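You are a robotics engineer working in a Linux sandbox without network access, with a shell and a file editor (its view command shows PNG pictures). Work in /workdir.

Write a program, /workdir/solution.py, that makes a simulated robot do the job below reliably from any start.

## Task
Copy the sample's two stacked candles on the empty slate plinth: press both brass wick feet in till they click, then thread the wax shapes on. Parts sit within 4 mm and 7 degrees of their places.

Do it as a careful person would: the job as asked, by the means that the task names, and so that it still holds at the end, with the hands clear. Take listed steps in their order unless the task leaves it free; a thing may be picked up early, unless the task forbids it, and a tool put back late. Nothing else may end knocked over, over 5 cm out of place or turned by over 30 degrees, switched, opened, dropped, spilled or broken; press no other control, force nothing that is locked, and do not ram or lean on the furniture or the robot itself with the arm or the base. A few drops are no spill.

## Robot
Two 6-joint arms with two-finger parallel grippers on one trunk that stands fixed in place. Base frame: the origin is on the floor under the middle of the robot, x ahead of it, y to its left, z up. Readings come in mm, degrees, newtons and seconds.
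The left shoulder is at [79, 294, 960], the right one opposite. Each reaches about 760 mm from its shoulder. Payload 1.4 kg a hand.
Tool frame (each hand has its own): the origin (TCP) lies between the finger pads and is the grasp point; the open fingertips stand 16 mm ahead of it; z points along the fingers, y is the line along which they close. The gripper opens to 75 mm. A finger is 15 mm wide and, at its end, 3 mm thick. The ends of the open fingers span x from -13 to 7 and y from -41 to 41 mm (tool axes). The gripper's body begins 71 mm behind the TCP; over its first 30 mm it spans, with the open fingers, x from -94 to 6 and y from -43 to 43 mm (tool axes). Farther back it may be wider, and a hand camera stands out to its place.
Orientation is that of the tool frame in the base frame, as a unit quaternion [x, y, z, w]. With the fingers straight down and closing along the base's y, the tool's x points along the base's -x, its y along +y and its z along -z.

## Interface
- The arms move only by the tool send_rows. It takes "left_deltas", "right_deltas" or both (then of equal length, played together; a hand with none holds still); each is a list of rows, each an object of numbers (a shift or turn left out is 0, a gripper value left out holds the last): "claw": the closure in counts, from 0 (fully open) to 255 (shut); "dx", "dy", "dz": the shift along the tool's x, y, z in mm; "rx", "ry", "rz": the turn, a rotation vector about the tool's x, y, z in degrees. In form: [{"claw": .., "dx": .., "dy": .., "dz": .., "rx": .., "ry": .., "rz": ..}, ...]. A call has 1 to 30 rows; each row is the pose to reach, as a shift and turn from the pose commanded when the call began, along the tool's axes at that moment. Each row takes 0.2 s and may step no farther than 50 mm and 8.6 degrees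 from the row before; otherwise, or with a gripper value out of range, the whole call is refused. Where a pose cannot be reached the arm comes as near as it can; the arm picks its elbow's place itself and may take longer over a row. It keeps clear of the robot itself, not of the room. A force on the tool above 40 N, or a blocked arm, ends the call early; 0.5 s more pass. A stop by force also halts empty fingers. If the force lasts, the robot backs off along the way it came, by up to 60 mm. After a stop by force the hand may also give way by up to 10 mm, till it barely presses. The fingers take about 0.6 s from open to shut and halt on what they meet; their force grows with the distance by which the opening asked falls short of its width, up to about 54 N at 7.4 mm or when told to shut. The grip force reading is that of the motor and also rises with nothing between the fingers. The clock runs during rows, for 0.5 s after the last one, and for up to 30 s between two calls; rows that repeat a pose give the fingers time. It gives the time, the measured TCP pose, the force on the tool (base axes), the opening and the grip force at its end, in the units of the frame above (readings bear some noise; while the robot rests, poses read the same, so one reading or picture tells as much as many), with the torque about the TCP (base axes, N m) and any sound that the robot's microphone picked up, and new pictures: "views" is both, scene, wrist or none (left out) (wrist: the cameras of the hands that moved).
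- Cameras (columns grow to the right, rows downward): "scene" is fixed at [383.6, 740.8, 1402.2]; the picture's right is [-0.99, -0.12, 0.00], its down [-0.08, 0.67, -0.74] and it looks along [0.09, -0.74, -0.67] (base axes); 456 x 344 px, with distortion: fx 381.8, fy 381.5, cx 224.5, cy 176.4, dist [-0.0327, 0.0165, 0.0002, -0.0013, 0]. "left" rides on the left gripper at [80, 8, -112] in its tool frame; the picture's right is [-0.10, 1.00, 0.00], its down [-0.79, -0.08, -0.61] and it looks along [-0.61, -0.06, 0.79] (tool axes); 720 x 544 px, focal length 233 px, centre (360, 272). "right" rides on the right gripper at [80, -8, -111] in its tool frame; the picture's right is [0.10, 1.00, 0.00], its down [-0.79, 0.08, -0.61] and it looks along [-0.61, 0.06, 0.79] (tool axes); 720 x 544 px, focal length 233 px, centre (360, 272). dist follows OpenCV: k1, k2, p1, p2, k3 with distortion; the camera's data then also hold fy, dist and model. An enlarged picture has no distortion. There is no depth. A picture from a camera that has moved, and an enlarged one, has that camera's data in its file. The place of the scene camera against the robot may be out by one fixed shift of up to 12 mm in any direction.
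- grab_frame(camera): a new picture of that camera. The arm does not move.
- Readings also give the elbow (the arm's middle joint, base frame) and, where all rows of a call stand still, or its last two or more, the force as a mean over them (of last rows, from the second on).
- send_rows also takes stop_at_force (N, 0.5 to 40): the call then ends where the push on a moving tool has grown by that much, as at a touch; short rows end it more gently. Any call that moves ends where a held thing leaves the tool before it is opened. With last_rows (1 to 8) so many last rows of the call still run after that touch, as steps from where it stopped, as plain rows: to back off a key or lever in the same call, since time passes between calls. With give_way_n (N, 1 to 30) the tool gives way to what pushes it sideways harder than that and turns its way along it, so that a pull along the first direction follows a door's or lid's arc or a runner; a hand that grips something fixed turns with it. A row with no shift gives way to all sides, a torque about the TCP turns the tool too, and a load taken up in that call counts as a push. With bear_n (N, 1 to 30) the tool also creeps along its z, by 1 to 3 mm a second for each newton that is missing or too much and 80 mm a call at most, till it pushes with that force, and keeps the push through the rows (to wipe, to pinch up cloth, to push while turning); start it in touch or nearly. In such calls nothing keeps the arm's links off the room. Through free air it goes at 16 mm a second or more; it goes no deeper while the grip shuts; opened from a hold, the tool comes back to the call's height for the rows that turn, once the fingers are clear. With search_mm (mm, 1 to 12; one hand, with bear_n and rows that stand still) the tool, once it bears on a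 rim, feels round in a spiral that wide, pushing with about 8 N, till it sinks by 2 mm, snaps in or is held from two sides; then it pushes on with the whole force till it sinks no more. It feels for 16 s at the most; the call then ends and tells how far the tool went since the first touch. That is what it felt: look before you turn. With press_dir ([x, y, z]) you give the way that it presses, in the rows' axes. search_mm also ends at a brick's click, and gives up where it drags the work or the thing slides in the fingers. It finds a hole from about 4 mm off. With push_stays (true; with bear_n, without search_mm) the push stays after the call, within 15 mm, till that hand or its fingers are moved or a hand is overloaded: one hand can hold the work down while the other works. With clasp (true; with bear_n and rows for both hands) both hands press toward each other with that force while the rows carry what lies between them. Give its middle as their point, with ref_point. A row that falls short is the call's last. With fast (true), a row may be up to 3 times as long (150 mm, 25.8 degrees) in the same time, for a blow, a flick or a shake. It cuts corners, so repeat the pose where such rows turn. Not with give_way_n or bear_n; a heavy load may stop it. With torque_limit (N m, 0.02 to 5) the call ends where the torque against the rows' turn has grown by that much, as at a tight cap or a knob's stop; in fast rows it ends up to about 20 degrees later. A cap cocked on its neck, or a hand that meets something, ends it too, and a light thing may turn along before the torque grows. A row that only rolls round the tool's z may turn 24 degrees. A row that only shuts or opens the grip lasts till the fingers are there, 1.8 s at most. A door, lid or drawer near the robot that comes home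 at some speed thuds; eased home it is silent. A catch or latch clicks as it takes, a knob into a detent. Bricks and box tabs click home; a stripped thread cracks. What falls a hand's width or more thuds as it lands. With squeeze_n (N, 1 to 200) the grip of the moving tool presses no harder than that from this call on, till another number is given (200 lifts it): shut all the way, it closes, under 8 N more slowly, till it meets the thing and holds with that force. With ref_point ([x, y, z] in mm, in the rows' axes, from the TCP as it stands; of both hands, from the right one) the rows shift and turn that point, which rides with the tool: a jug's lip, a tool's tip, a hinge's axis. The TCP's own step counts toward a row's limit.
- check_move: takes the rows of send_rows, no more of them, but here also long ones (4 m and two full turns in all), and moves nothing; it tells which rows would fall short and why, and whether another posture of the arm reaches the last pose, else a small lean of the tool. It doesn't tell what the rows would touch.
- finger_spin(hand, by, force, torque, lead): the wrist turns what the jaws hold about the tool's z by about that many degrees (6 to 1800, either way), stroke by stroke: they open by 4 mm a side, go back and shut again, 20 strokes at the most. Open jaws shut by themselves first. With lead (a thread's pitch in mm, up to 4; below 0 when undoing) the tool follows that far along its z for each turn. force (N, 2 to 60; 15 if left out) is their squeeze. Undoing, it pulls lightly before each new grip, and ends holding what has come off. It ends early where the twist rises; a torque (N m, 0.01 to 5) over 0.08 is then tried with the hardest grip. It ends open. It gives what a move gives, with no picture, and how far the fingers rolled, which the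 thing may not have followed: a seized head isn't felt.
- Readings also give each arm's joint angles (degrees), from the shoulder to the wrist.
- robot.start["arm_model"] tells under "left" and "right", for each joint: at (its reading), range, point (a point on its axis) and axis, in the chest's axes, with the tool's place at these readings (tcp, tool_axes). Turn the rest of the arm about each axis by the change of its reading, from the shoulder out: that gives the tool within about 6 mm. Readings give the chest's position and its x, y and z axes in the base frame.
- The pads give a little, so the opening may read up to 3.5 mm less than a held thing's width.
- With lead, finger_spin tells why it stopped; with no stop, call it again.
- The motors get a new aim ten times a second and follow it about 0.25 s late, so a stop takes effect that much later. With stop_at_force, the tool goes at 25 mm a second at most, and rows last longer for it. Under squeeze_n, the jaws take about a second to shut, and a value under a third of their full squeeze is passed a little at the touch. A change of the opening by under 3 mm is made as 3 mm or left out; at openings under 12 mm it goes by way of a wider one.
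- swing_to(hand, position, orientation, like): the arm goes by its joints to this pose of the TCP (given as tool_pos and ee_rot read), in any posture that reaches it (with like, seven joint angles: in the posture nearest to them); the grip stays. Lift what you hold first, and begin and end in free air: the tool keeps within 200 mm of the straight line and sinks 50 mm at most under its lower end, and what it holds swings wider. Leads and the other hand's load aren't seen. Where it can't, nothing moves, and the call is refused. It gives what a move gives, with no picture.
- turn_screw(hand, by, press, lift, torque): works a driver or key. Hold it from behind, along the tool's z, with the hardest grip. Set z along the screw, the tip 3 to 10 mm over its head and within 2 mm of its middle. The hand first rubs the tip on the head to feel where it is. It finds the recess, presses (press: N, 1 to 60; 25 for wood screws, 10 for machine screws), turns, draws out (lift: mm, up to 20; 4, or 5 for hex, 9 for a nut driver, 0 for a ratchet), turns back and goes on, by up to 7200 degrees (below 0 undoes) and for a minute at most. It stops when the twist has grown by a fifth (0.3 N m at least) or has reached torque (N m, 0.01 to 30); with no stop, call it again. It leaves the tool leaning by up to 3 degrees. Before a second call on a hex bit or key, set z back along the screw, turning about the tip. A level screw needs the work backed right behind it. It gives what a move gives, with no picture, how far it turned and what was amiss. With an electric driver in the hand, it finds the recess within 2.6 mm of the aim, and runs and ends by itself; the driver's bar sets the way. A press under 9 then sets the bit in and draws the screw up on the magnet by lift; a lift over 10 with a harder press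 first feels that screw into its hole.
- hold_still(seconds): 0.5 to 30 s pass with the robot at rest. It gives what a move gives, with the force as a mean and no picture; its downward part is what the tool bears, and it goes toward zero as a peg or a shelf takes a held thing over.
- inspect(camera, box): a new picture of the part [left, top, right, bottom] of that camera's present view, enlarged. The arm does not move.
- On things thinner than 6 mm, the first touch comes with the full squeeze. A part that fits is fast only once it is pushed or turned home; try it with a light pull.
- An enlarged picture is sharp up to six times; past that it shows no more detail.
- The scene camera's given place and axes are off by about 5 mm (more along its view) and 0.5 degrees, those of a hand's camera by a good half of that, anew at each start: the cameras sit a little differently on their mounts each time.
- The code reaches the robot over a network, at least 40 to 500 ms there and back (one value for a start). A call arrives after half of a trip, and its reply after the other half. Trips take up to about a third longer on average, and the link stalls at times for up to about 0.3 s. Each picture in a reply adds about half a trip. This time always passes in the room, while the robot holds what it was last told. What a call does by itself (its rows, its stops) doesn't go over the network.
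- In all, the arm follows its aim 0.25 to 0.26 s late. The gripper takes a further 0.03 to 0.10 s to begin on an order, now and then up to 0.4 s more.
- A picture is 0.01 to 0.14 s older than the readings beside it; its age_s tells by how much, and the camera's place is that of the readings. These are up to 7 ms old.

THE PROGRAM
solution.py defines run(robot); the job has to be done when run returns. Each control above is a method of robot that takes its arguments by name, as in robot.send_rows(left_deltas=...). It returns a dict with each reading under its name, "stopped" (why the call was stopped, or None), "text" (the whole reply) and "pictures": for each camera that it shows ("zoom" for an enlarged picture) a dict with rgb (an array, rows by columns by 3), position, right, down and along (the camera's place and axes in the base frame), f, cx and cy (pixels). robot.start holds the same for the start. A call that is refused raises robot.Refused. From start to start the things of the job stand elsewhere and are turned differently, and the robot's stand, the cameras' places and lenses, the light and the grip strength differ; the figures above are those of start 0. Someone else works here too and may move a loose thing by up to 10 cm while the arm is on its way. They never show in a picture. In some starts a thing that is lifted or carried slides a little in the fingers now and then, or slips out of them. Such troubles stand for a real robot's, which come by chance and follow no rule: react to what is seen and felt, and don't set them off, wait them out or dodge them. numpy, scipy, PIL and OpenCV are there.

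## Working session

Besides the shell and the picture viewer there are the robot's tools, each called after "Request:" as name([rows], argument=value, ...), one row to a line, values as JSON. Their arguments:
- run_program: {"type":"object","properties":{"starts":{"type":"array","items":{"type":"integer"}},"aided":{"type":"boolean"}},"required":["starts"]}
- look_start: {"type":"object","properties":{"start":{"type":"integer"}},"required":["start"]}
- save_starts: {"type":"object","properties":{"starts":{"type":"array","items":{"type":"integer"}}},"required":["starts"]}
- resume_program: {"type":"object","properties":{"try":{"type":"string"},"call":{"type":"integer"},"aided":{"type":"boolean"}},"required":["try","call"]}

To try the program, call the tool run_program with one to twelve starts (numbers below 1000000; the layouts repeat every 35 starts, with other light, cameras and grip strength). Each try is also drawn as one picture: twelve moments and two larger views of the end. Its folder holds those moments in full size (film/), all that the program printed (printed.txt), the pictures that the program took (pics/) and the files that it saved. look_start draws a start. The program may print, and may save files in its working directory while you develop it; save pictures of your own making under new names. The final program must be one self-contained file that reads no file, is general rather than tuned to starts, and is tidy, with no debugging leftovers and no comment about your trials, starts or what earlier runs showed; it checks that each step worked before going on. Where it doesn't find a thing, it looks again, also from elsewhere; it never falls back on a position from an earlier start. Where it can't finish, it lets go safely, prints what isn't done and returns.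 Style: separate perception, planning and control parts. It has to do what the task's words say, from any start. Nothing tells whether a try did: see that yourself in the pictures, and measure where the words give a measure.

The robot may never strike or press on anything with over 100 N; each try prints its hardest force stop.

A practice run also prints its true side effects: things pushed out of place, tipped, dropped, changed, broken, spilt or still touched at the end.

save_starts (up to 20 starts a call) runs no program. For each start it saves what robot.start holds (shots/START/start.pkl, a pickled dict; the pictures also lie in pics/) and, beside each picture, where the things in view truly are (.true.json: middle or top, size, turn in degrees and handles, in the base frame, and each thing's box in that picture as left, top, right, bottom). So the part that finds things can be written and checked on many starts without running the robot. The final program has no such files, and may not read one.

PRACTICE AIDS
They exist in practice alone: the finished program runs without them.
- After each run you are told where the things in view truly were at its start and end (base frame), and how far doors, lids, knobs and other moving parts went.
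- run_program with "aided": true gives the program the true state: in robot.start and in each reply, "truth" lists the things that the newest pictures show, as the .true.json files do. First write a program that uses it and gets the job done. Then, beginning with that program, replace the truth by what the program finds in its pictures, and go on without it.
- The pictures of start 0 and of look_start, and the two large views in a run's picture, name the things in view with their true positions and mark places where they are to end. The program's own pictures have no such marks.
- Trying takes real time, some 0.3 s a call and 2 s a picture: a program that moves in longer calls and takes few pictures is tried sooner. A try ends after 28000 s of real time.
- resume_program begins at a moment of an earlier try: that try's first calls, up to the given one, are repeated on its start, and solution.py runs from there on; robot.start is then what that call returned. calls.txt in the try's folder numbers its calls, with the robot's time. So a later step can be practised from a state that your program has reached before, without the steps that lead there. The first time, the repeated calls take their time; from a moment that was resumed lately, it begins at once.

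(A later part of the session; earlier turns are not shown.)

Request:
run_program(starts=[0,1,3,7,8,9,10,11,12,13,14,15], aided=true)

```text
start 0: the program ran to its end; ended at 107 s after 37 calls; force stops 0; side effects: none; picture: runs/018_start0/film.png
truly, at the start (base frame, mm): empty slate plinth middle [480.0, 70.0, 750.0], turned -90.0 degrees; red wax disc middle [510.0, -368.0, 748.0], turned -58.0 degrees; cream wax rosette middle [375.0, 274.0, 749.0], turned -124.0 degrees; green wax saucer middle [348.0, -302.0, 751.0], turned 148.0 degrees; yellow wax disc middle [494.0, 371.0, 748.0], turned 165.0 degrees; pink wax rosette middle [354.0, -57.0, 749.0], turned -65.0 degrees; blue wax cone middle [557.0, 274.0, 753.0], turned 159.0 degrees; teal wax disc middle [375.0, 75.0, 748.0], turned 88.0 degrees; orange wax ball middle [541.0, -153.0, 755.0], turned -56.0 degrees; purple wax rosette middle [588.0, -78.0, 749.0], turned -62.0 degrees; cream wax saucer middle [481.0, 240.0, 751.0], turned -34.0 degrees; red wax ball middle [470.0, -203.0, 755.0], turned 51.0 degrees; footed wick middle [673.0, 313.0, 811.0], turned 148.0 degrees; footed wick middle [673.0, -1.0, 811.0], turned -89.0 degrees
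truly, at the end (base frame, mm): empty slate plinth middle [480.0, 70.0, 750.0], turned -90.0 degrees; red wax disc middle [510.0, -368.0, 748.0], turned -58.0 degrees; cream wax rosette middle [375.0, 274.0, 749.0], turned -124.0 degrees; green wax saucer middle [348.0, -302.0, 751.0], turned 148.0 degrees; yellow wax disc middle [494.0, 371.0, 748.0], turned 165.0 degrees; pink wax rosette middle [354.0, -57.0, 749.0], turned -65.0 degrees; blue wax cone middle [557.0, 274.0, 753.0], turned 159.0 degrees; teal wax disc middle [375.0, 75.0, 748.0], turned 88.0 degrees; orange wax ball middle [541.0, -153.0, 755.0], turned -56.0 degrees; purple wax rosette middle [588.0, -78.0, 749.0], turned -62.0 degrees; cream wax saucer middle [481.0, 240.0, 751.0], turned -34.0 degrees; red wax ball middle [470.0, -203.0, 755.0], turned 51.0 degrees; footed wick middle [673.0, 313.0, 811.0], turned 148.0 degrees; footed wick middle [673.0, -1.0, 811.0], turned -89.0 degrees; finished sample middle [794.0, 174.0, 818.0], turned -92.0 degrees; sample sign middle [778.0, -143.0, 766.0], turned -109.0 degrees

         ~~~~^^^
  File "solution.py", line 1817, in run
    job.work()
    ~~~~~~~~^^
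  File "solution.py", line 1811, in work
    self.mount(part)
    ~~~~~~~~~~^^^^^^
  File "solution.py", line 1849, in g
    r=f(self,*a,**k)
  File "solution.py", line 1795, in mount
    stance, stop = self.planner.next_move(part)
                   ~~~~~~~~~~~~~~~~~~~~~~^^^^^^
  File "solution.py", line 1849, in g
    r=f(self,*a,**k)
  File "solution.py", line 1271, in next_move
    merit, take, _ = self.carry(part, source, seat, last_leans)
                     ~~~~~~~~~~^^^^^^^^^^^^^^^^^^^^^^^^^^^^^^^^
  File "solution.py", line 1249, in carry
    put = self.stance(side, grip, open_width(part), target)
  File "solution.py", line 1239, in stance
    stance.ease = room * (1 - (abs(joints[4]) + abs(joints[5])) / 1000)
                                   ^^^^^^
NameError: name 'joints' is not defined

RESULT BAD footed wick [ 193. -123.  -15.] tilt 0; red disc [  30. -490.  -29.] tilt 0; cream rosette [-105.  152.  -45.] tilt 0; green saucer [-132. -424.  -63.] tilt 0; yellow disc [ 14. 249. -85.] tilt 0; pink rosette [-126. -179. -101.] tilt 0; blue cone [  77.  152. -119.] tilt 0; footed wick [193. -19. -15.] tilt 0; teal disc [-105.   57.  -29.] tilt 0; orange ball [  61. -171.  -45.] tilt 0

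start 1: the program ran to its end; ended at 107 s after 37 calls; force stops 0; side effects: none; picture: runs/018_start1/film.png
truly, at the start (base frame, mm): empty slate plinth middle [574.0, 110.0, 750.0], turned -96.0 degrees; red wax disc middle [531.0, -231.0, 748.0], turned 147.0 degrees; cream wax rosette middle [432.0, 260.0, 749.0], turned -64.0 degrees; green wax saucer middle [414.0, 76.0, 751.0], turned 114.0 degrees; yellow wax disc middle [599.0, 529.0, 748.0], turned -172.0 degrees; pink wax rosette middle [386.0, -45.0, 749.0], turned -117.0 degrees; blue wax cone middle [424.0, 373.0, 753.0], turned 64.0 degrees; teal wax disc middle [560.0, 400.0, 748.0], turned -36.0 degrees; orange wax ball middle [600.0, -45.0, 755.0], turned 7.0 degrees; purple wax rosette middle [467.0, -92.0, 749.0], turned -117.0 degrees; cream wax saucer middle [335.0, 36.0, 751.0], turned 102.0 degrees; red wax ball middle [674.0, -48.0, 755.0], turned -43.0 degrees; footed wick middle [421.0, 534.0, 811.0], turned -58.0 degrees; footed wick middle [390.0, -345.0, 811.0], turned 151.0 degrees
truly, at the end (base frame, mm): empty slate plinth middle [574.0, 110.0, 750.0], turned -96.0 degrees; red wax disc middle [531.0, -231.0, 748.0], turned 147.0 degrees; cream wax rosette middle [432.0, 260.0, 749.0], turned -64.0 degrees; green wax saucer middle [414.0, 76.0, 751.0], turned 114.0 degrees; yellow wax disc middle [599.0, 529.0, 748.0], turned -172.0 degrees; pink wax rosette middle [386.0, -45.0, 749.0], turned -117.0 degrees; blue wax cone middle [424.0, 373.0, 753.0], turned 64.0 degrees; teal wax disc middle [560.0, 400.0, 748.0], turned -36.0 degrees; orange wax ball middle [600.0, -45.0, 755.0], turned 7.0 degrees; purple wax rosette middle [467.0, -92.0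, 749.0], turned -117.0 degrees; cream wax saucer middle [335.0, 36.0, 751.0], turned 102.0 degrees; red wax ball middle [674.0, -48.0, 755.0], turned -43.0 degrees; footed wick middle [421.0, 534.0, 811.0], turned -58.0 degrees; footed wick middle [390.0, -345.0, 811.0], turned 151.0 degrees; finished sample middle [749.0, 164.0, 818.0], turned -90.0 degrees; sample sign middle [760.0, -97.0, 766.0], turned -72.0 degrees

         ~~~~^^^
  File "solution.py", line 1817, in run
    job.work()
    ~~~~~~~~^^
  File "solution.py", line 1811, in work
    self.mount(part)
    ~~~~~~~~~~^^^^^^
  File "solution.py", line 1849, in g
    r=f(self,*a,**k)
  File "solution.py", line 1795, in mount
    stance, stop = self.planner.next_move(part)
                   ~~~~~~~~~~~~~~~~~~~~~~^^^^^^
  File "solution.py", line 1849, in g
    r=f(self,*a,**k)
  File "solution.py", line 1271, in next_move
    merit, take, _ = self.carry(part, source, seat, last_leans)
                     ~~~~~~~~~~^^^^^^^^^^^^^^^^^^^^^^^^^^^^^^^^
  File "solution.py", line 1249, in carry
    put = self.stance(side, grip, open_width(part), target)
  File "solution.py", line 1239, in stance
    stance.ease = room * (1 - (abs(joints[4]) + abs(joints[5])) / 1000)
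                                   ^^^^^^
NameError: name 'joints' is not defined

RESULT BAD footed wick [-158.4  372.3  -15. ] tilt 0; red disc [ -48.4 -392.7  -29. ] tilt 0; cream rosette [-147.4   98.3  -45. ] tilt 0; green saucer [-165.4  -85.7  -63. ] tilt 0; yellow disc [ 19.6 367.3 -85. ] tilt 0; pink rosette [-193.4 -206.7 -101. ] tilt 0; blue cone [-155.4  211.3 -119. ] tilt 0; footed wick [-178.6 -403.3  -15. ] tilt 0; teal disc [ -8.6 341.7 -29. ] tilt 0; orange ball

start 3: the program ran to its end; ended at 117 s after 40 calls; force stops 0; side effects: none; picture: runs/018_start3/film.png
truly, at the start (base frame, mm): empty slate plinth middle [577.0, 156.0, 750.0], turned -175.0 degrees; red wax disc middle [503.0, -358.0, 748.0], turned -102.0 degrees; cream wax rosette middle [352.0, 136.0, 749.0], turned -101.0 degrees; green wax saucer middle [292.0, -104.0, 751.0], turned 149.0 degrees; yellow wax disc middle [305.0, 5.0, 748.0], turned -11.0 degrees; pink wax rosette middle [465.0, -183.0, 749.0], turned -94.0 degrees; blue wax cone middle [326.0, 325.0, 753.0], turned 169.0 degrees; teal wax disc middle [455.0, 263.0, 748.0], turned 174.0 degrees; orange wax ball middle [380.0, -129.0, 755.0], turned 149.0 degrees; purple wax rosette middle [327.0, -282.0, 749.0], turned -60.0 degrees; cream wax saucer middle [506.0, -12.0, 751.0], turned 153.0 degrees; red wax ball middle [619.0, -258.0, 755.0], turned 85.0 degrees; footed wick middle [583.0, -175.0, 811.0], turned -94.0 degrees; footed wick middle [304.0, -188.0, 811.0], turned 159.0 degrees
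truly, at the end (base frame, mm): empty slate plinth middle [577.0, 156.0, 750.0], turned -175.0 degrees; red wax disc middle [503.0, -358.0, 748.0], turned -102.0 degrees; cream wax rosette middle [352.0, 136.0, 749.0], turned -101.0 degrees; green wax saucer middle [292.0, -104.0, 751.0], turned 149.0 degrees; yellow wax disc middle [305.0, 5.0, 748.0], turned -11.0 degrees; pink wax rosette middle [465.0, -183.0, 749.0], turned -94.0 degrees; blue wax cone middle [326.0, 325.0, 753.0], turned 169.0 degrees; teal wax disc middle [455.0, 263.0, 748.0], turned 174.0 degrees; orange wax ball middle [380.0, -129.0, 755.0], turned 149.0 degrees; purple wax rosette middle [327.0, -282.0, 749.0], turned -60.0 degrees; cream wax saucer middle [506.0, -12.0, 751.0], turned 153.0 degrees; red wax ball middle [619.0, -258.0, 755.0], turned 85.0 degrees; footed wick middle [583.0, -175.0, 811.0], turned -94.0 degrees; footed wick middle [304.0, -188.0, 811.0], turned 159.0 degrees; finished sample middle [723.0, -44.0, 818.0], turned -102.0 degrees; sample sign middle [733.0, -274.0, 766.0], turned -120.0 degrees

         ~~~~^^^
  File "solution.py", line 1817, in run
    job.work()
    ~~~~~~~~^^
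  File "solution.py", line 1811, in work
    self.mount(part)
    ~~~~~~~~~~^^^^^^
  File "solution.py", line 1849, in g
    r=f(self,*a,**k)
  File "solution.py", line 1795, in mount
    stance, stop = self.planner.next_move(part)
                   ~~~~~~~~~~~~~~~~~~~~~~^^^^^^
  File "solution.py", line 1849, in g
    r=f(self,*a,**k)
  File "solution.py", line 1271, in next_move
    merit, take, _ = self.carry(part, source, seat, last_leans)
                     ~~~~~~~~~~^^^^^^^^^^^^^^^^^^^^^^^^^^^^^^^^
  File "solution.py", line 1249, in carry
    put = self.stance(side, grip, open_width(part), target)
  File "solution.py", line 1239, in stance
    stance.ease = room * (1 - (abs(joints[4]) + abs(joints[5])) / 1000)
                                   ^^^^^^
NameError: name 'joints' is not defined

RESULT BAD footed wick [ -45.8 -335.5  -15. ] tilt 0; red disc [-125.8 -518.5  -29. ] tilt 0; cream rosette [-276.8  -24.5  -45. ] tilt 0; green saucer [-336.8 -264.5  -63. ] tilt 0; yellow disc [-323.8 -155.5  -85. ] tilt 0; pink rosette [-163.8 -343.5 -101. ] tilt 0; blue cone [-302.8  164.5 -119. ] tilt 0; footed wick [  57.8 -326.5  -15. ] tilt 0; teal disc [-70.2 111.5 -29. ] tilt 0; orange b

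start 7: the program ran to its end; ended at 112 s after 36 calls; force stops 0; side effects: none; picture: runs/018_start7/film.png
truly, at the start (base frame, mm): empty slate plinth middle [456.0, -85.0, 750.0], turned -172.0 degrees; red wax disc middle [488.0, -463.0, 748.0], turned 58.0 degrees; cream wax rosette middle [429.0, 51.0, 749.0], turned -95.0 degrees; green wax saucer middle [658.0, -256.0, 751.0], turned 10.0 degrees; yellow wax disc middle [643.0, 22.0, 748.0], turned -138.0 degrees; pink wax rosette middle [333.0, -265.0, 749.0], turned -108.0 degrees; blue wax cone middle [328.0, 99.0, 753.0], turned -28.0 degrees; teal wax disc middle [431.0, 214.0, 748.0], turned -34.0 degrees; orange wax ball middle [612.0, -62.0, 755.0], turned -141.0 degrees; purple wax rosette middle [410.0, -224.0, 749.0], turned -75.0 degrees; cream wax saucer middle [628.0, 234.0, 751.0], turned -7.0 degrees; red wax ball middle [481.0, -285.0, 755.0], turned -17.0 degrees; footed wick middle [507.0, 121.0, 811.0], turned -18.0 degrees; footed wick middle [335.0, -353.0, 811.0], turned 160.0 degrees
truly, at the end (base frame, mm): empty slate plinth middle [456.0, -85.0, 750.0], turned -172.0 degrees; red wax disc middle [488.0, -463.0, 748.0], turned 58.0 degrees; cream wax rosette middle [429.0, 51.0, 749.0], turned -95.0 degrees; green wax saucer middle [658.0, -256.0, 751.0], turned 10.0 degrees; yellow wax disc middle [643.0, 22.0, 748.0], turned -138.0 degrees; pink wax rosette middle [333.0, -265.0, 749.0], turned -108.0 degrees; blue wax cone middle [328.0, 99.0, 753.0], turned -28.0 degrees; teal wax disc middle [431.0, 214.0, 748.0], turned -34.0 degrees; orange wax ball middle [612.0, -62.0, 755.0], turned -141.0 degrees; purple wax rosette middle [410.0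, -224.0, 749.0], turned -75.0 degrees; cream wax saucer middle [628.0, 234.0, 751.0], turned -7.0 degrees; red wax ball middle [481.0, -285.0, 755.0], turned -17.0 degrees; footed wick middle [507.0, 121.0, 811.0], turned -18.0 degrees; footed wick middle [335.0, -353.0, 811.0], turned 160.0 degrees; finished sample middle [777.0, 72.0, 818.0], turned -90.0 degrees; sample sign middle [766.0, -217.0, 766.0], turned -66.0 degrees

         ~~~~^^^
  File "solution.py", line 1817, in run
    job.work()
    ~~~~~~~~^^
  File "solution.py", line 1811, in work
    self.mount(part)
    ~~~~~~~~~~^^^^^^
  File "solution.py", line 1849, in g
    r=f(self,*a,**k)
  File "solution.py", line 1795, in mount
    stance, stop = self.planner.next_move(part)
                   ~~~~~~~~~~~~~~~~~~~~~~^^^^^^
  File "solution.py", line 1849, in g
    r=f(self,*a,**k)
  File "solution.py", line 1271, in next_move
    merit, take, _ = self.carry(part, source, seat, last_leans)
                     ~~~~~~~~~~^^^^^^^^^^^^^^^^^^^^^^^^^^^^^^^^
  File "solution.py", line 1249, in carry
    put = self.stance(side, grip, open_width(part), target)
  File "solution.py", line 1239, in stance
    stance.ease = room * (1 - (abs(joints[4]) + abs(joints[5])) / 1000)
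                                   ^^^^^^
NameError: name 'joints' is not defined

RESULT BAD footed wick [ -0.5 198.8 -15. ] tilt 0; red disc [ -19.5 -385.2  -29. ] tilt 0; cream rosette [-78.5 128.8 -45. ] tilt 0; green saucer [ 150.5 -178.2  -63. ] tilt 0; yellow disc [135.5  99.8 -85. ] tilt 0; pink rosette [-174.5 -187.2 -101. ] tilt 0; blue cone [-179.5  176.8 -119. ] tilt 0; footed wick [102.5 213.2 -15. ] tilt 0; teal disc [ 26.5 306.2 -29. ] tilt 0; orange ball [207.5

start 8: the program ran to its end; ended at 126 s after 43 calls; force stops 0; side effects: none; picture: runs/018_start8/film.png
truly, at the start (base frame, mm): empty slate plinth middle [371.0, 10.0, 750.0], turned -7.0 degrees; red wax disc middle [420.0, -415.0, 748.0], turned 116.0 degrees; cream wax rosette middle [308.0, 208.0, 749.0], turned -74.0 degrees; green wax saucer middle [475.0, -313.0, 751.0], turned 155.0 degrees; yellow wax disc middle [390.0, 127.0, 748.0], turned -54.0 degrees; pink wax rosette middle [322.0, -94.0, 749.0], turned -83.0 degrees; blue wax cone middle [615.0, 162.0, 753.0], turned -68.0 degrees; teal wax disc middle [530.0, 48.0, 748.0], turned 31.0 degrees; orange wax ball middle [497.0, -244.0, 755.0], turned -97.0 degrees; purple wax rosette middle [426.0, -127.0, 749.0], turned -84.0 degrees; cream wax saucer middle [418.0, 333.0, 751.0], turned -162.0 degrees; red wax ball middle [612.0, -222.0, 755.0], turned 93.0 degrees; footed wick middle [506.0, 272.0, 811.0], turned -4.0 degrees; footed wick middle [527.0, -89.0, 811.0], turned 62.0 degrees; sample sign middle [679.0, -67.0, 766.0], turned -95.0 degrees
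truly, at the end (base frame, mm): empty slate plinth middle [371.0, 10.0, 750.0], turned -7.0 degrees; red wax disc middle [420.0, -415.0, 748.0], turned 116.0 degrees; cream wax rosette middle [308.0, 208.0, 749.0], turned -74.0 degrees; green wax saucer middle [475.0, -313.0, 751.0], turned 155.0 degrees; yellow wax disc middle [390.0, 127.0, 748.0], turned -54.0 degrees; pink wax rosette middle [322.0, -94.0, 749.0], turned -83.0 degrees; blue wax cone middle [615.0, 162.0, 753.0], turned -68.0 degrees; teal wax disc middle [530.0, 48.0, 748.0], turned 31.0 degrees; orange wax ball middle [497.0, -244.0, 755.0], turned -97.0 degrees; purple wax rosette middle [426.0, -127.0, 749.0], turned -84.0 degrees; cream wax saucer middle [418.0, 333.0, 751.0], turned -162.0 degrees; red wax ball middle [612.0, -222.0, 755.0], turned 93.0 degrees; footed wick middle [506.0, 272.0, 811.0], turned -4.0 degrees; footed wick middle [527.0, -89.0, 811.0], turned 62.0 degrees; finished sample middle [740.0, 224.0, 818.0], turned -63.0 degrees; sample sign middle [679.0, -67.0, 766.0], turned -95.0 degrees

         ~~~~^^^
  File "solution.py", line 1817, in run
    job.work()
    ~~~~~~~~^^
  File "solution.py", line 1811, in work
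    self.mount(part)
    ~~~~~~~~~~^^^^^^
  File "solution.py", line 1849, in g
    r=f(self,*a,**k)
  File "solution.py", line 1795, in mount
    stance, stop = self.planner.next_move(part)
                   ~~~~~~~~~~~~~~~~~~~~~~^^^^^^
  File "solution.py", line 1849, in g
    r=f(self,*a,**k)
  File "solution.py", line 1271, in next_move
    merit, take, _ = self.carry(part, source, seat, last_leans)
                     ~~~~~~~~~~^^^^^^^^^^^^^^^^^^^^^^^^^^^^^^^^
  File "solution.py", line 1249, in carry
    put = self.stance(side, grip, open_width(part), target)
  File "solution.py", line 1239, in stance
    stance.ease = room * (1 - (abs(joints[4]) + abs(joints[5])) / 1000)
                                   ^^^^^^
NameError: name 'joints' is not defined

RESULT BAD footed wick [ 207.6 -105.3  -15. ] tilt 0; red disc [ 100.6 -431.3  -29. ] tilt 0; cream rosette [-11.4 191.7 -45. ] tilt 0; green saucer [ 155.6 -329.3  -63. ] tilt 0; yellow disc [ 70.6 110.7 -85. ] tilt 0; pink rosette [   2.6 -110.3 -101. ] tilt 0; blue cone [ 295.6  145.7 -119. ] tilt 0; footed wick [104.4 -92.7 -15. ] tilt 0; teal disc [107.4  44.3 -29. ] tilt 0; orange ball [  74

start 9: the program ran to its end; ended at 105 s after 37 calls; force stops 0; side effects: none; picture: runs/018_start9/film.png
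truly, at the start (base frame, mm): empty slate plinth middle [480.0, 165.0, 750.0], turned 176.0 degrees; red wax disc middle [577.0, -136.0, 748.0], turned -139.0 degrees; cream wax rosette middle [382.0, 298.0, 749.0], turned -95.0 degrees; green wax saucer middle [576.0, 43.0, 751.0], turned -150.0 degrees; yellow wax disc middle [406.0, 391.0, 748.0], turned -142.0 degrees; pink wax rosette middle [333.0, -71.0, 749.0], turned -96.0 degrees; blue wax cone middle [448.0, 307.0, 753.0], turned -85.0 degrees; teal wax disc middle [558.0, 389.0, 748.0], turned 44.0 degrees; orange wax ball middle [443.0, 17.0, 755.0], turned -13.0 degrees; purple wax rosette middle [442.0, -63.0, 749.0], turned -74.0 degrees; cream wax saucer middle [314.0, 175.0, 751.0], turned -168.0 degrees; red wax ball middle [591.0, -250.0, 755.0], turned -67.0 degrees; footed wick middle [354.0, 473.0, 811.0], turned 22.0 degrees; footed wick middle [498.0, -318.0, 811.0], turned 65.0 degrees
truly, at the end (base frame, mm): empty slate plinth middle [480.0, 165.0, 750.0], turned 176.0 degrees; red wax disc middle [577.0, -136.0, 748.0], turned -139.0 degrees; cream wax rosette middle [382.0, 298.0, 749.0], turned -95.0 degrees; green wax saucer middle [576.0, 43.0, 751.0], turned -150.0 degrees; yellow wax disc middle [406.0, 391.0, 748.0], turned -142.0 degrees; pink wax rosette middle [333.0, -71.0, 749.0], turned -96.0 degrees; blue wax cone middle [448.0, 307.0, 753.0], turned -85.0 degrees; teal wax disc middle [558.0, 389.0, 748.0], turned 44.0 degrees; orange wax ball middle [443.0, 17.0, 755.0], turned -13.0 degrees; purple wax rosette middle [442.0, -63.0, 749.0], turned -74.0 degrees; cream wax saucer middle [314.0, 175.0, 751.0], turned -168.0 degrees; red wax ball middle [591.0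, -250.0, 755.0], turned -67.0 degrees; footed wick middle [354.0, 473.0, 811.0], turned 22.0 degrees; footed wick middle [498.0, -318.0, 811.0], turned 65.0 degrees; finished sample middle [716.0, 188.0, 818.0], turned -67.0 degrees; sample sign middle [673.0, -77.0, 766.0], turned -109.0 degrees

         ~~~~^^^
  File "solution.py", line 1817, in run
    job.work()
    ~~~~~~~~^^
  File "solution.py", line 1811, in work
    self.mount(part)
    ~~~~~~~~~~^^^^^^
  File "solution.py", line 1849, in g
    r=f(self,*a,**k)
  File "solution.py", line 1795, in mount
    stance, stop = self.planner.next_move(part)
                   ~~~~~~~~~~~~~~~~~~~~~~^^^^^^
  File "solution.py", line 1849, in g
    r=f(self,*a,**k)
  File "solution.py", line 1271, in next_move
    merit, take, _ = self.carry(part, source, seat, last_leans)
                     ~~~~~~~~~~^^^^^^^^^^^^^^^^^^^^^^^^^^^^^^^^
  File "solution.py", line 1249, in carry
    put = self.stance(side, grip, open_width(part), target)
  File "solution.py", line 1239, in stance
    stance.ease = room * (1 - (abs(joints[4]) + abs(joints[5])) / 1000)
                                   ^^^^^^
NameError: name 'joints' is not defined

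RESULT BAD footed wick [-177.9  311.6  -15. ] tilt 0; red disc [  45.1 -297.4  -29. ] tilt 0; cream rosette [-149.9  136.6  -45. ] tilt 0; green saucer [  44.1 -118.4  -63. ] tilt 0; yellow disc [-125.9  229.6  -85. ] tilt 0; pink rosette [-198.9 -232.4 -101. ] tilt 0; blue cone [ -83.9  145.6 -119. ] tilt 0; footed wick [-74.1 304.4 -15. ] tilt 0; teal disc [129.9 220.4 -29. ] tilt 0; orange ball

start 10: the program ran to its end; ended at 155 s after 45 calls; force stops 0; side effects: none; picture: runs/018_start10/film.png
truly, at the start (base frame, mm): empty slate plinth middle [430.0, 70.0, 750.0], turned -90.0 degrees; red wax disc middle [591.0, -308.0, 748.0], turned -122.0 degrees; cream wax rosette middle [360.0, 308.0, 749.0], turned -56.0 degrees; green wax saucer middle [329.0, -224.0, 751.0], turned -65.0 degrees; yellow wax disc middle [385.0, 393.0, 748.0], turned 170.0 degrees; pink wax rosette middle [302.0, -62.0, 749.0], turned -65.0 degrees; blue wax cone middle [651.0, 27.0, 753.0], turned 128.0 degrees; teal wax disc middle [461.0, 327.0, 748.0], turned 4.0 degrees; orange wax ball middle [535.0, 107.0, 755.0], turned 176.0 degrees; purple wax rosette middle [494.0, -112.0, 749.0], turned -86.0 degrees; cream wax saucer middle [449.0, 236.0, 751.0], turned 125.0 degrees; red wax ball middle [299.0, -339.0, 755.0], turned -131.0 degrees; footed wick middle [570.0, 177.0, 811.0], turned -90.0 degrees; footed wick middle [311.0, 109.0, 811.0], turned -75.0 degrees; finished sample middle [687.0, 202.0, 818.0], turned -86.0 degrees; sample sign middle [628.0, -139.0, 766.0], turned -85.0 degrees
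truly, at the end (base frame, mm): empty slate plinth middle [430.0, 70.0, 750.0], turned -90.0 degrees; red wax disc middle [591.0, -308.0, 748.0], turned -122.0 degrees; cream wax rosette middle [360.0, 308.0, 749.0], turned -56.0 degrees; green wax saucer middle [329.0, -224.0, 751.0], turned -65.0 degrees; yellow wax disc middle [385.0, 393.0, 748.0], turned 170.0 degrees; pink wax rosette middle [302.0, -62.0, 749.0], turned -65.0 degrees; blue wax cone middle [651.0, 27.0, 753.0], turned 128.0 degrees; teal wax disc middle [461.0, 327.0, 748.0], turned 4.0 degrees; orange wax ball middle [535.0, 107.0, 755.0], turned 176.0 degrees; purple wax rosette middle [494.0, -112.0, 749.0], turned -86.0 degrees; cream wax saucer middle [449.0, 236.0, 751.0], turned 125.0 degrees; red wax ball middle [299.0, -339.0, 755.0], turned -131.0 degrees; footed wick middle [570.0, 177.0, 811.0], turned -90.0 degrees; footed wick middle [311.0, 109.0, 811.0], turned -75.0 degrees; finished sample middle [687.0, 202.0, 818.0], turned -86.0 degrees; sample sign middle [628.0, -139.0, 766.0], turned -85.0 degrees

         ~~~~^^^
  File "solution.py", line 1817, in run
    job.work()
    ~~~~~~~~^^
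  File "solution.py", line 1811, in work
    self.mount(part)
    ~~~~~~~~~~^^^^^^
  File "solution.py", line 1849, in g
    r=f(self,*a,**k)
  File "solution.py", line 1795, in mount
    stance, stop = self.planner.next_move(part)
                   ~~~~~~~~~~~~~~~~~~~~~~^^^^^^
  File "solution.py", line 1849, in g
    r=f(self,*a,**k)
  File "solution.py", line 1271, in next_move
    merit, take, _ = self.carry(part, source, seat, last_leans)
                     ~~~~~~~~~~^^^^^^^^^^^^^^^^^^^^^^^^^^^^^^^^
  File "solution.py", line 1249, in carry
    put = self.stance(side, grip, open_width(part), target)
  File "solution.py", line 1239, in stance
    stance.ease = room * (1 - (abs(joints[4]) + abs(joints[5])) / 1000)
                                   ^^^^^^
NameError: name 'joints' is not defined

RESULT BAD footed wick [-119.  -13.  -15.] tilt 0; red disc [ 161. -430.  -29.] tilt 0; cream rosette [-70. 186. -45.] tilt 0; green saucer [-101. -346.  -63.] tilt 0; yellow disc [-45. 271. -85.] tilt 0; pink rosette [-128. -184. -101.] tilt 0; blue cone [ 221.  -95. -119.] tilt 0; footed wick [-119.   91.  -15.] tilt 0; teal disc [ 31. 309. -29.] tilt 0; orange ball [105.  89. -45.] tilt 0; purp

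start 11: the program ran to its end; ended at 108 s after 37 calls; force stops 0; side effects: none; picture: runs/018_start11/film.png
truly, at the start (base frame, mm): empty slate plinth middle [504.0, 84.0, 750.0], turned -92.0 degrees; red wax disc middle [614.0, 102.0, 748.0], turned 68.0 degrees; cream wax rosette middle [414.0, 252.0, 749.0], turned -104.0 degrees; green wax saucer middle [345.0, -349.0, 751.0], turned -45.0 degrees; yellow wax disc middle [492.0, 265.0, 748.0], turned -10.0 degrees; pink wax rosette middle [386.0, -6.0, 749.0], turned -94.0 degrees; blue wax cone middle [699.0, 373.0, 753.0], turned 136.0 degrees; teal wax disc middle [368.0, 466.0, 748.0], turned -95.0 degrees; orange wax ball middle [418.0, -284.0, 755.0], turned 9.0 degrees; purple wax rosette middle [475.0, -80.0, 749.0], turned -88.0 degrees; cream wax saucer middle [349.0, 161.0, 751.0], turned 148.0 degrees; red wax ball middle [614.0, -222.0, 755.0], turned 135.0 degrees; footed wick middle [368.0, 332.0, 811.0], turned -172.0 degrees; footed wick middle [555.0, -139.0, 811.0], turned 63.0 degrees
truly, at the end (base frame, mm): empty slate plinth middle [504.0, 84.0, 750.0], turned -92.0 degrees; red wax disc middle [614.0, 102.0, 748.0], turned 68.0 degrees; cream wax rosette middle [414.0, 252.0, 749.0], turned -104.0 degrees; green wax saucer middle [345.0, -349.0, 751.0], turned -45.0 degrees; yellow wax disc middle [492.0, 265.0, 748.0], turned -10.0 degrees; pink wax rosette middle [386.0, -6.0, 749.0], turned -94.0 degrees; blue wax cone middle [699.0, 373.0, 753.0], turned 136.0 degrees; teal wax disc middle [368.0, 466.0, 748.0], turned -95.0 degrees; orange wax ball middle [418.0, -284.0, 755.0], turned 9.0 degrees; purple wax rosette middle [475.0,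 -80.0, 749.0], turned -88.0 degrees; cream wax saucer middle [349.0, 161.0, 751.0], turned 148.0 degrees; red wax ball middle [614.0, -222.0, 755.0], turned 135.0 degrees; footed wick middle [368.0, 332.0, 811.0], turned -172.0 degrees; footed wick middle [555.0, -139.0, 811.0], turned 63.0 degrees; finished sample middle [780.0, 179.0, 818.0], turned -116.0 degrees; sample sign middle [699.0, -124.0, 766.0], turned -94.0 degrees

         ~~~~^^^
  File "solution.py", line 1817, in run
    job.work()
    ~~~~~~~~^^
  File "solution.py", line 1811, in work
    self.mount(part)
    ~~~~~~~~~~^^^^^^
  File "solution.py", line 1849, in g
    r=f(self,*a,**k)
  File "solution.py", line 1795, in mount
    stance, stop = self.planner.next_move(part)
                   ~~~~~~~~~~~~~~~~~~~~~~^^^^^^
  File "solution.py", line 1849, in g
    r=f(self,*a,**k)
  File "solution.py", line 1271, in next_move
    merit, take, _ = self.carry(part, source, seat, last_leans)
                     ~~~~~~~~~~^^^^^^^^^^^^^^^^^^^^^^^^^^^^^^^^
  File "solution.py", line 1249, in carry
    put = self.stance(side, grip, open_width(part), target)
  File "solution.py", line 1239, in stance
    stance.ease = room * (1 - (abs(joints[4]) + abs(joints[5])) / 1000)
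                                   ^^^^^^
NameError: name 'joints' is not defined

RESULT BAD footed wick [-137.8  196.   -15. ] tilt 0; red disc [108.2 -34.  -29. ] tilt 0; cream rosette [-91.8 116.  -45. ] tilt 0; green saucer [-160.8 -485.   -63. ] tilt 0; yellow disc [-13.8 129.  -85. ] tilt 0; pink rosette [-119.8 -142.  -101. ] tilt 0; blue cone [ 193.2  237.  -119. ] tilt 0; footed wick [  52.8 -171.   -15. ] tilt 0; teal disc [-134.2  434.   -29. ] tilt 0; orange ball [

start 12: the program ran to its end; ended at 147 s after 46 calls; force stops 0; side effects: none; picture: runs/018_start12/film.png
truly, at the start (base frame, mm): empty slate plinth middle [581.0, -136.0, 750.0], turned -57.0 degrees; red wax disc middle [409.0, -614.0, 748.0], turned 2.0 degrees; cream wax rosette middle [345.0, 47.0, 749.0], turned -109.0 degrees; green wax saucer middle [368.0, -54.0, 751.0], turned 102.0 degrees; yellow wax disc middle [590.0, 255.0, 748.0], turned 92.0 degrees; pink wax rosette middle [395.0, -226.0, 749.0], turned -124.0 degrees; blue wax cone middle [336.0, 249.0, 753.0], turned -39.0 degrees; teal wax disc middle [428.0, 206.0, 748.0], turned 173.0 degrees; orange wax ball middle [672.0, -415.0, 755.0], turned -52.0 degrees; purple wax rosette middle [483.0, -342.0, 749.0], turned -87.0 degrees; cream wax saucer middle [621.0, 26.0, 751.0], turned -123.0 degrees; red wax ball middle [370.0, -337.0, 755.0], turned -155.0 degrees; footed wick middle [315.0, -211.0, 811.0], turned -79.0 degrees; footed wick middle [390.0, -491.0, 811.0], turned -39.0 degrees
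truly, at the end (base frame, mm): empty slate plinth middle [581.0, -136.0, 750.0], turned -57.0 degrees; red wax disc middle [409.0, -614.0, 748.0], turned 2.0 degrees; cream wax rosette middle [345.0, 47.0, 749.0], turned -109.0 degrees; green wax saucer middle [368.0, -54.0, 751.0], turned 102.0 degrees; yellow wax disc middle [590.0, 255.0, 748.0], turned 92.0 degrees; pink wax rosette middle [395.0, -226.0, 749.0], turned -124.0 degrees; blue wax cone middle [336.0, 249.0, 753.0], turned -39.0 degrees; teal wax disc middle [428.0, 206.0, 748.0], turned 173.0 degrees; orange wax ball middle [672.0, -415.0, 755.0], turned -52.0 degrees; purple wax rosette middle [483.0, -342.0, 749.0], turned -87.0 degrees; cream wax saucer middle [621.0, 26.0, 751.0], turned -123.0 degrees; red wax ball middle [370.0, -337.0, 755.0], turned -155.0 degrees; footed wick middle [315.0, -211.0, 811.0], turned -79.0 degrees; footed wick middle [390.0, -491.0, 811.0], turned -39.0 degrees; finished sample middle [817.0, -52.0, 818.0], turned -124.0 degrees; sample sign middle [772.0, -246.0, 766.0], turned -110.0 degrees

         ~~~~^^^
  File "solution.py", line 1817, in run
    job.work()
    ~~~~~~~~^^
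  File "solution.py", line 1811, in work
    self.mount(part)
    ~~~~~~~~~~^^^^^^
  File "solution.py", line 1849, in g
    r=f(self,*a,**k)
  File "solution.py", line 1795, in mount
    stance, stop = self.planner.next_move(part)
                   ~~~~~~~~~~~~~~~~~~~~~~^^^^^^
  File "solution.py", line 1849, in g
    r=f(self,*a,**k)
  File "solution.py", line 1271, in next_move
    merit, take, _ = self.carry(part, source, seat, last_leans)
                     ~~~~~~~~~~^^^^^^^^^^^^^^^^^^^^^^^^^^^^^^^^
  File "solution.py", line 1249, in carry
    put = self.stance(side, grip, open_width(part), target)
  File "solution.py", line 1239, in stance
    stance.ease = room * (1 - (abs(joints[4]) + abs(joints[5])) / 1000)
                                   ^^^^^^
NameError: name 'joints' is not defined

RESULT BAD footed wick [-237.7 -118.6  -15. ] tilt 0; red disc [-143.7 -521.6  -29. ] tilt 0; cream rosette [-207.7  139.4  -45. ] tilt 0; green saucer [-184.7   38.4  -63. ] tilt 0; yellow disc [ 37.3 347.4 -85. ] tilt 0; pink rosette [-157.7 -133.6 -101. ] tilt 0; blue cone [-216.7  341.4 -119. ] tilt 0; footed wick [-294.3  -31.4  -15. ] tilt 0; teal disc [-181.3  385.6  -29. ] tilt 0; orange b

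start 13: the program ran to its end; ended at 105 s after 37 calls; force stops 0; side effects: none; picture: runs/018_start13/film.png
truly, at the start (base frame, mm): empty slate plinth middle [486.0, 78.0, 750.0], turned 101.0 degrees; red wax disc middle [490.0, -278.0, 748.0], turned 149.0 degrees; cream wax rosette middle [380.0, 244.0, 749.0], turned -62.0 degrees; green wax saucer middle [351.0, -28.0, 751.0], turned 52.0 degrees; yellow wax disc middle [296.0, 146.0, 748.0], turned -26.0 degrees; pink wax rosette middle [437.0, -179.0, 749.0], turned -82.0 degrees; blue wax cone middle [424.0, 489.0, 753.0], turned -28.0 degrees; teal wax disc middle [569.0, 371.0, 748.0], turned -23.0 degrees; orange wax ball middle [409.0, -251.0, 755.0], turned 55.0 degrees; purple wax rosette middle [458.0, -86.0, 749.0], turned -94.0 degrees; cream wax saucer middle [585.0, -111.0, 751.0], turned -3.0 degrees; red wax ball middle [438.0, -366.0, 755.0], turned 109.0 degrees; footed wick middle [685.0, 54.0, 811.0], turned -113.0 degrees; footed wick middle [630.0, 138.0, 811.0], turned 3.0 degrees
truly, at the end (base frame, mm): empty slate plinth middle [486.0, 78.0, 750.0], turned 101.0 degrees; red wax disc middle [490.0, -278.0, 748.0], turned 149.0 degrees; cream wax rosette middle [380.0, 244.0, 749.0], turned -62.0 degrees; green wax saucer middle [351.0, -28.0, 751.0], turned 52.0 degrees; yellow wax disc middle [296.0, 146.0, 748.0], turned -26.0 degrees; pink wax rosette middle [437.0, -179.0, 749.0], turned -82.0 degrees; blue wax cone middle [424.0, 489.0, 753.0], turned -28.0 degrees; orange wax ball middle [409.0, -251.0, 755.0], turned 55.0 degrees; purple wax rosette middle [458.0, -86.0, 749.0], turned -94.0 degrees; cream wax saucer middle [585.0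, -111.0, 751.0], turned -3.0 degrees; red wax ball middle [438.0, -366.0, 755.0], turned 109.0 degrees; footed wick middle [685.0, 54.0, 811.0], turned -113.0 degrees; footed wick middle [630.0, 138.0, 811.0], turned 3.0 degrees; finished sample middle [799.0, 211.0, 818.0], turned -112.0 degrees

         ~~~~^^^
  File "solution.py", line 1817, in run
    job.work()
    ~~~~~~~~^^
  File "solution.py", line 1811, in work
    self.mount(part)
    ~~~~~~~~~~^^^^^^
  File "solution.py", line 1849, in g
    r=f(self,*a,**k)
  File "solution.py", line 1795, in mount
    stance, stop = self.planner.next_move(part)
                   ~~~~~~~~~~~~~~~~~~~~~~^^^^^^
  File "solution.py", line 1849, in g
    r=f(self,*a,**k)
  File "solution.py", line 1271, in next_move
    merit, take, _ = self.carry(part, source, seat, last_leans)
                     ~~~~~~~~~~^^^^^^^^^^^^^^^^^^^^^^^^^^^^^^^^
  File "solution.py", line 1249, in carry
    put = self.stance(side, grip, open_width(part), target)
  File "solution.py", line 1239, in stance
    stance.ease = room * (1 - (abs(joints[4]) + abs(joints[5])) / 1000)
                                   ^^^^^^
NameError: name 'joints' is not defined

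RESULT BAD footed wick [134.1 111.  -15. ] tilt 0; red disc [  -5.9 -305.   -29. ] tilt 0; cream rosette [-115.9  217.   -45. ] tilt 0; green saucer [-144.9  -55.   -63. ] tilt 0; yellow disc [-199.9  119.   -85. ] tilt 0; pink rosette [ -58.9 -206.  -101. ] tilt 0; blue cone [ -71.9  462.  -119. ] tilt 0; footed wick [153.9   9.  -15. ] tilt 0; teal disc [ 92.9 242.  -29. ] tilt 0; orange ball [

start 14: the program ran to its end; ended at 111 s after 37 calls; force stops 0; side effects: none; picture: runs/018_start14/film.png
truly, at the start (base frame, mm): empty slate plinth middle [495.0, -118.0, 750.0], turned -92.0 degrees; red wax disc middle [268.0, -331.0, 748.0], turned 177.0 degrees; cream wax rosette middle [350.0, 215.0, 749.0], turned -59.0 degrees; green wax saucer middle [324.0, 108.0, 751.0], turned 1.0 degrees; yellow wax disc middle [417.0, 378.0, 748.0], turned 61.0 degrees; pink wax rosette middle [251.0, -115.0, 749.0], turned -128.0 degrees; blue wax cone middle [502.0, 34.0, 753.0], turned -133.0 degrees; teal wax disc middle [437.0, 193.0, 748.0], turned 103.0 degrees; orange wax ball middle [258.0, -254.0, 755.0], turned 56.0 degrees; purple wax rosette middle [360.0, -179.0, 749.0], turned -55.0 degrees; cream wax saucer middle [337.0, -14.0, 751.0], turned 45.0 degrees; red wax ball middle [439.0, -290.0, 755.0], turned 56.0 degrees; footed wick middle [545.0, 170.0, 811.0], turned 149.0 degrees; footed wick middle [352.0, -440.0, 811.0], turned 86.0 degrees; sample sign middle [612.0, -135.0, 766.0], turned -116.0 degrees; finished sample middle [701.0, 92.0, 818.0], turned -65.0 degrees
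truly, at the end (base frame, mm): empty slate plinth middle [495.0, -118.0, 750.0], turned -92.0 degrees; red wax disc middle [268.0, -331.0, 748.0], turned 177.0 degrees; cream wax rosette middle [350.0, 215.0, 749.0], turned -59.0 degrees; green wax saucer middle [324.0, 108.0, 751.0], turned 1.0 degrees; yellow wax disc middle [417.0, 378.0, 748.0], turned 61.0 degrees; pink wax rosette middle [251.0, -115.0, 749.0], turned -128.0 degrees; blue wax cone middle [502.0, 34.0, 753.0], turned -133.0 degrees; teal wax disc middle [437.0, 193.0, 748.0], turned 103.0 degrees; orange wax ball middle [258.0, -254.0, 755.0], turned 56.0 degrees; purple wax rosette middle [360.0, -179.0, 749.0], turned -55.0 degrees; cream wax saucer middle [337.0, -14.0, 751.0], turned 45.0 degrees; red wax ball middle [439.0, -290.0, 755.0], turned 56.0 degrees; footed wick middle [545.0, 170.0, 811.0], turned 149.0 degrees; footed wick middle [352.0, -440.0, 811.0], turned 86.0 degrees; finished sample middle [701.0, 92.0, 818.0], turned -65.0 degrees; sample sign middle [612.0, -135.0, 766.0], turned -116.0 degrees

         ~~~~^^^
  File "solution.py", line 1817, in run
    job.work()
    ~~~~~~~~^^
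  File "solution.py", line 1811, in work
    self.mount(part)
    ~~~~~~~~~~^^^^^^
  File "solution.py", line 1849, in g
    r=f(self,*a,**k)
  File "solution.py", line 1795, in mount
    stance, stop = self.planner.next_move(part)
                   ~~~~~~~~~~~~~~~~~~~~~~^^^^^^
  File "solution.py", line 1849, in g
    r=f(self,*a,**k)
  File "solution.py", line 1271, in next_move
    merit, take, _ = self.carry(part, source, seat, last_leans)
                     ~~~~~~~~~~^^^^^^^^^^^^^^^^^^^^^^^^^^^^^^^^
  File "solution.py", line 1249, in carry
    put = self.stance(side, grip, open_width(part), target)
  File "solution.py", line 1239, in stance
    stance.ease = room * (1 - (abs(joints[4]) + abs(joints[5])) / 1000)
                                   ^^^^^^
NameError: name 'joints' is not defined

RESULT BAD footed wick [ 48.2 236.  -15. ] tilt 0; red disc [-228.8 -265.   -29. ] tilt 0; cream rosette [-146.8  281.   -45. ] tilt 0; green saucer [-172.8  174.   -63. ] tilt 0; yellow disc [-79.8 444.  -85. ] tilt 0; pink rosette [-245.8  -49.  -101. ] tilt 0; blue cone [   5.2  100.  -119. ] tilt 0; footed wick [-141.2 -270.   -15. ] tilt 0; teal disc [-56.2 363.  -29. ] tilt 0; orange ball [-

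start 15: the program ran to its end; ended at 138 s after 42 calls; force stops 0; side effects: none; picture: runs/018_start15/film.png
truly, at the start (base frame, mm): empty slate plinth middle [296.0, -20.0, 750.0], turned -161.0 degrees; red wax disc middle [325.0, -295.0, 748.0], turned 10.0 degrees; cream wax rosette middle [200.0, 189.0, 749.0], turned -81.0 degrees; green wax saucer middle [422.0, -186.0, 751.0], turned -66.0 degrees; yellow wax disc middle [349.0, 204.0, 748.0], turned -151.0 degrees; pink wax rosette middle [241.0, -172.0, 749.0], turned -98.0 degrees; blue wax cone middle [436.0, 222.0, 753.0], turned -36.0 degrees; teal wax disc middle [523.0, 251.0, 748.0], turned -145.0 degrees; orange wax ball middle [494.0, -92.0, 755.0], turned 99.0 degrees; purple wax rosette middle [309.0, -150.0, 749.0], turned -82.0 degrees; cream wax saucer middle [450.0, 347.0, 751.0], turned -110.0 degrees; red wax ball middle [406.0, -338.0, 755.0], turned 165.0 degrees; footed wick middle [414.0, 122.0, 811.0], turned -92.0 degrees; footed wick middle [464.0, 12.0, 811.0], turned -2.0 degrees; sample sign middle [584.0, -224.0, 766.0], turned -95.0 degrees
truly, at the end (base frame, mm): empty slate plinth middle [296.0, -20.0, 750.0], turned -161.0 degrees; red wax disc middle [325.0, -295.0, 748.0], turned 10.0 degrees; cream wax rosette middle [200.0, 189.0, 749.0], turned -81.0 degrees; green wax saucer middle [422.0, -186.0, 751.0], turned -66.0 degrees; yellow wax disc middle [349.0, 204.0, 748.0], turned -151.0 degrees; pink wax rosette middle [241.0, -172.0, 749.0], turned -98.0 degrees; blue wax cone middle [436.0, 222.0, 753.0], turned -36.0 degrees; teal wax disc middle [523.0, 251.0, 748.0], turned -145.0 degrees; orange wax ball middle [494.0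, -92.0, 755.0], turned 99.0 degrees; purple wax rosette middle [309.0, -150.0, 749.0], turned -82.0 degrees; cream wax saucer middle [450.0, 347.0, 751.0], turned -110.0 degrees; red wax ball middle [406.0, -338.0, 755.0], turned 165.0 degrees; footed wick middle [414.0, 122.0, 811.0], turned -92.0 degrees; footed wick middle [464.0, 12.0, 811.0], turned -2.0 degrees; sample sign middle [584.0, -224.0, 766.0], turned -95.0 degrees; finished sample middle [633.0, 74.0, 818.0], turned -92.0 degrees

         ~~~~^^^
  File "solution.py", line 1817, in run
    job.work()
    ~~~~~~~~^^
  File "solution.py", line 1811, in work
    self.mount(part)
    ~~~~~~~~~~^^^^^^
  File "solution.py", line 1849, in g
    r=f(self,*a,**k)
  File "solution.py", line 1795, in mount
    stance, stop = self.planner.next_move(part)
                   ~~~~~~~~~~~~~~~~~~~~~~^^^^^^
  File "solution.py", line 1849, in g
    r=f(self,*a,**k)
  File "solution.py", line 1271, in next_move
    merit, take, _ = self.carry(part, source, seat, last_leans)
                     ~~~~~~~~~~^^^^^^^^^^^^^^^^^^^^^^^^^^^^^^^^
  File "solution.py", line 1249, in carry
    put = self.stance(side, grip, open_width(part), target)
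  File "solution.py", line 1239, in stance
    stance.ease = room * (1 - (abs(joints[4]) + abs(joints[5])) / 1000)
                                   ^^^^^^
NameError: name 'joints' is not defined

RESULT BAD footed wick [118.8  15.1 -15. ] tilt 0; red disc [ -20.2 -291.9  -29. ] tilt 0; cream rosette [-145.2  192.1  -45. ] tilt 0; green saucer [  76.8 -182.9  -63. ] tilt 0; yellow disc [  3.8 207.1 -85. ] tilt 0; pink rosette [-104.2 -168.9 -101. ] tilt 0; blue cone [  90.8  225.1 -119. ] tilt 0; footed wick [217.2  48.9 -15. ] tilt 0; teal disc [276.2 287.9 -29. ] tilt 0; orange ball [247.
```

```bash
cd /workdir/dev; python3 ev.py 18 | cut -c1-170
```

```text
# 018_start0 RESULT BAD footed wick [ 193. -123.  -15.] tilt 0; red disc [  30. -490.  -29.] tilt 0; cream rosette [-105.  152.  -45.] tilt 0; green saucer [-132. -424.  
# 018_start1 RESULT BAD footed wick [-158.4  372.3  -15. ] tilt 0; red disc [ -48.4 -392.7  -29. ] tilt 0; cream rosette [-147.4   98.3  -45. ] tilt 0; green saucer [-165
# 018_start3 RESULT BAD footed wick [ -45.8 -335.5  -15. ] tilt 0; red disc [-125.8 -518.5  -29. ] tilt 0; cream rosette [-276.8  -24.5  -45. ] tilt 0; green saucer [-336
# 018_start7 RESULT BAD footed wick [ -0.5 198.8 -15. ] tilt 0; red disc [ -19.5 -385.2  -29. ] tilt 0; cream rosette [-78.5 128.8 -45. ] tilt 0; green saucer [ 150.5 -17
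# 018_start8 RESULT BAD footed wick [ 207.6 -105.3  -15. ] tilt 0; red disc [ 100.6 -431.3  -29. ] tilt 0; cream rosette [-11.4 191.7 -45. ] tilt 0; green saucer [ 155.6 
# 018_start9 RESULT BAD footed wick [-177.9  311.6  -15. ] tilt 0; red disc [  45.1 -297.4  -29. ] tilt 0; cream rosette [-149.9  136.6  -45. ] tilt 0; green saucer [  44
# 018_start10 RESULT BAD footed wick [-119.  -13.  -15.] tilt 0; red disc [ 161. -430.  -29.] tilt 0; cream rosette [-70. 186. -45.] tilt 0; green saucer [-101. -346.  -6
# 018_start11 RESULT BAD footed wick [-137.8  196.   -15. ] tilt 0; red disc [108.2 -34.  -29. ] tilt 0; cream rosette [-91.8 116.  -45. ] tilt 0; green saucer [-160.8 -4
# 018_start12 RESULT BAD footed wick [-237.7 -118.6  -15. ] tilt 0; red disc [-143.7 -521.6  -29. ] tilt 0; cream rosette [-207.7  139.4  -45. ] tilt 0; green saucer [-18
# 018_start13 RESULT BAD footed wick [134.1 111.  -15. ] tilt 0; red disc [  -5.9 -305.   -29. ] tilt 0; cream rosette [-115.9  217.   -45. ] tilt 0; green saucer [-144.9
# 018_start14 RESULT BAD footed wick [ 48.2 236.  -15. ] tilt 0; red disc [-228.8 -265.   -29. ] tilt 0; cream rosette [-146.8  281.   -45. ] tilt 0; green saucer [-172.8
# 018_start15 RESULT BAD footed wick [118.8  15.1 -15. ] tilt 0; red disc [ -20.2 -291.9  -29. ] tilt 0; cream rosette [-145.2  192.1  -45. ] tilt 0; green saucer [  76.8
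```

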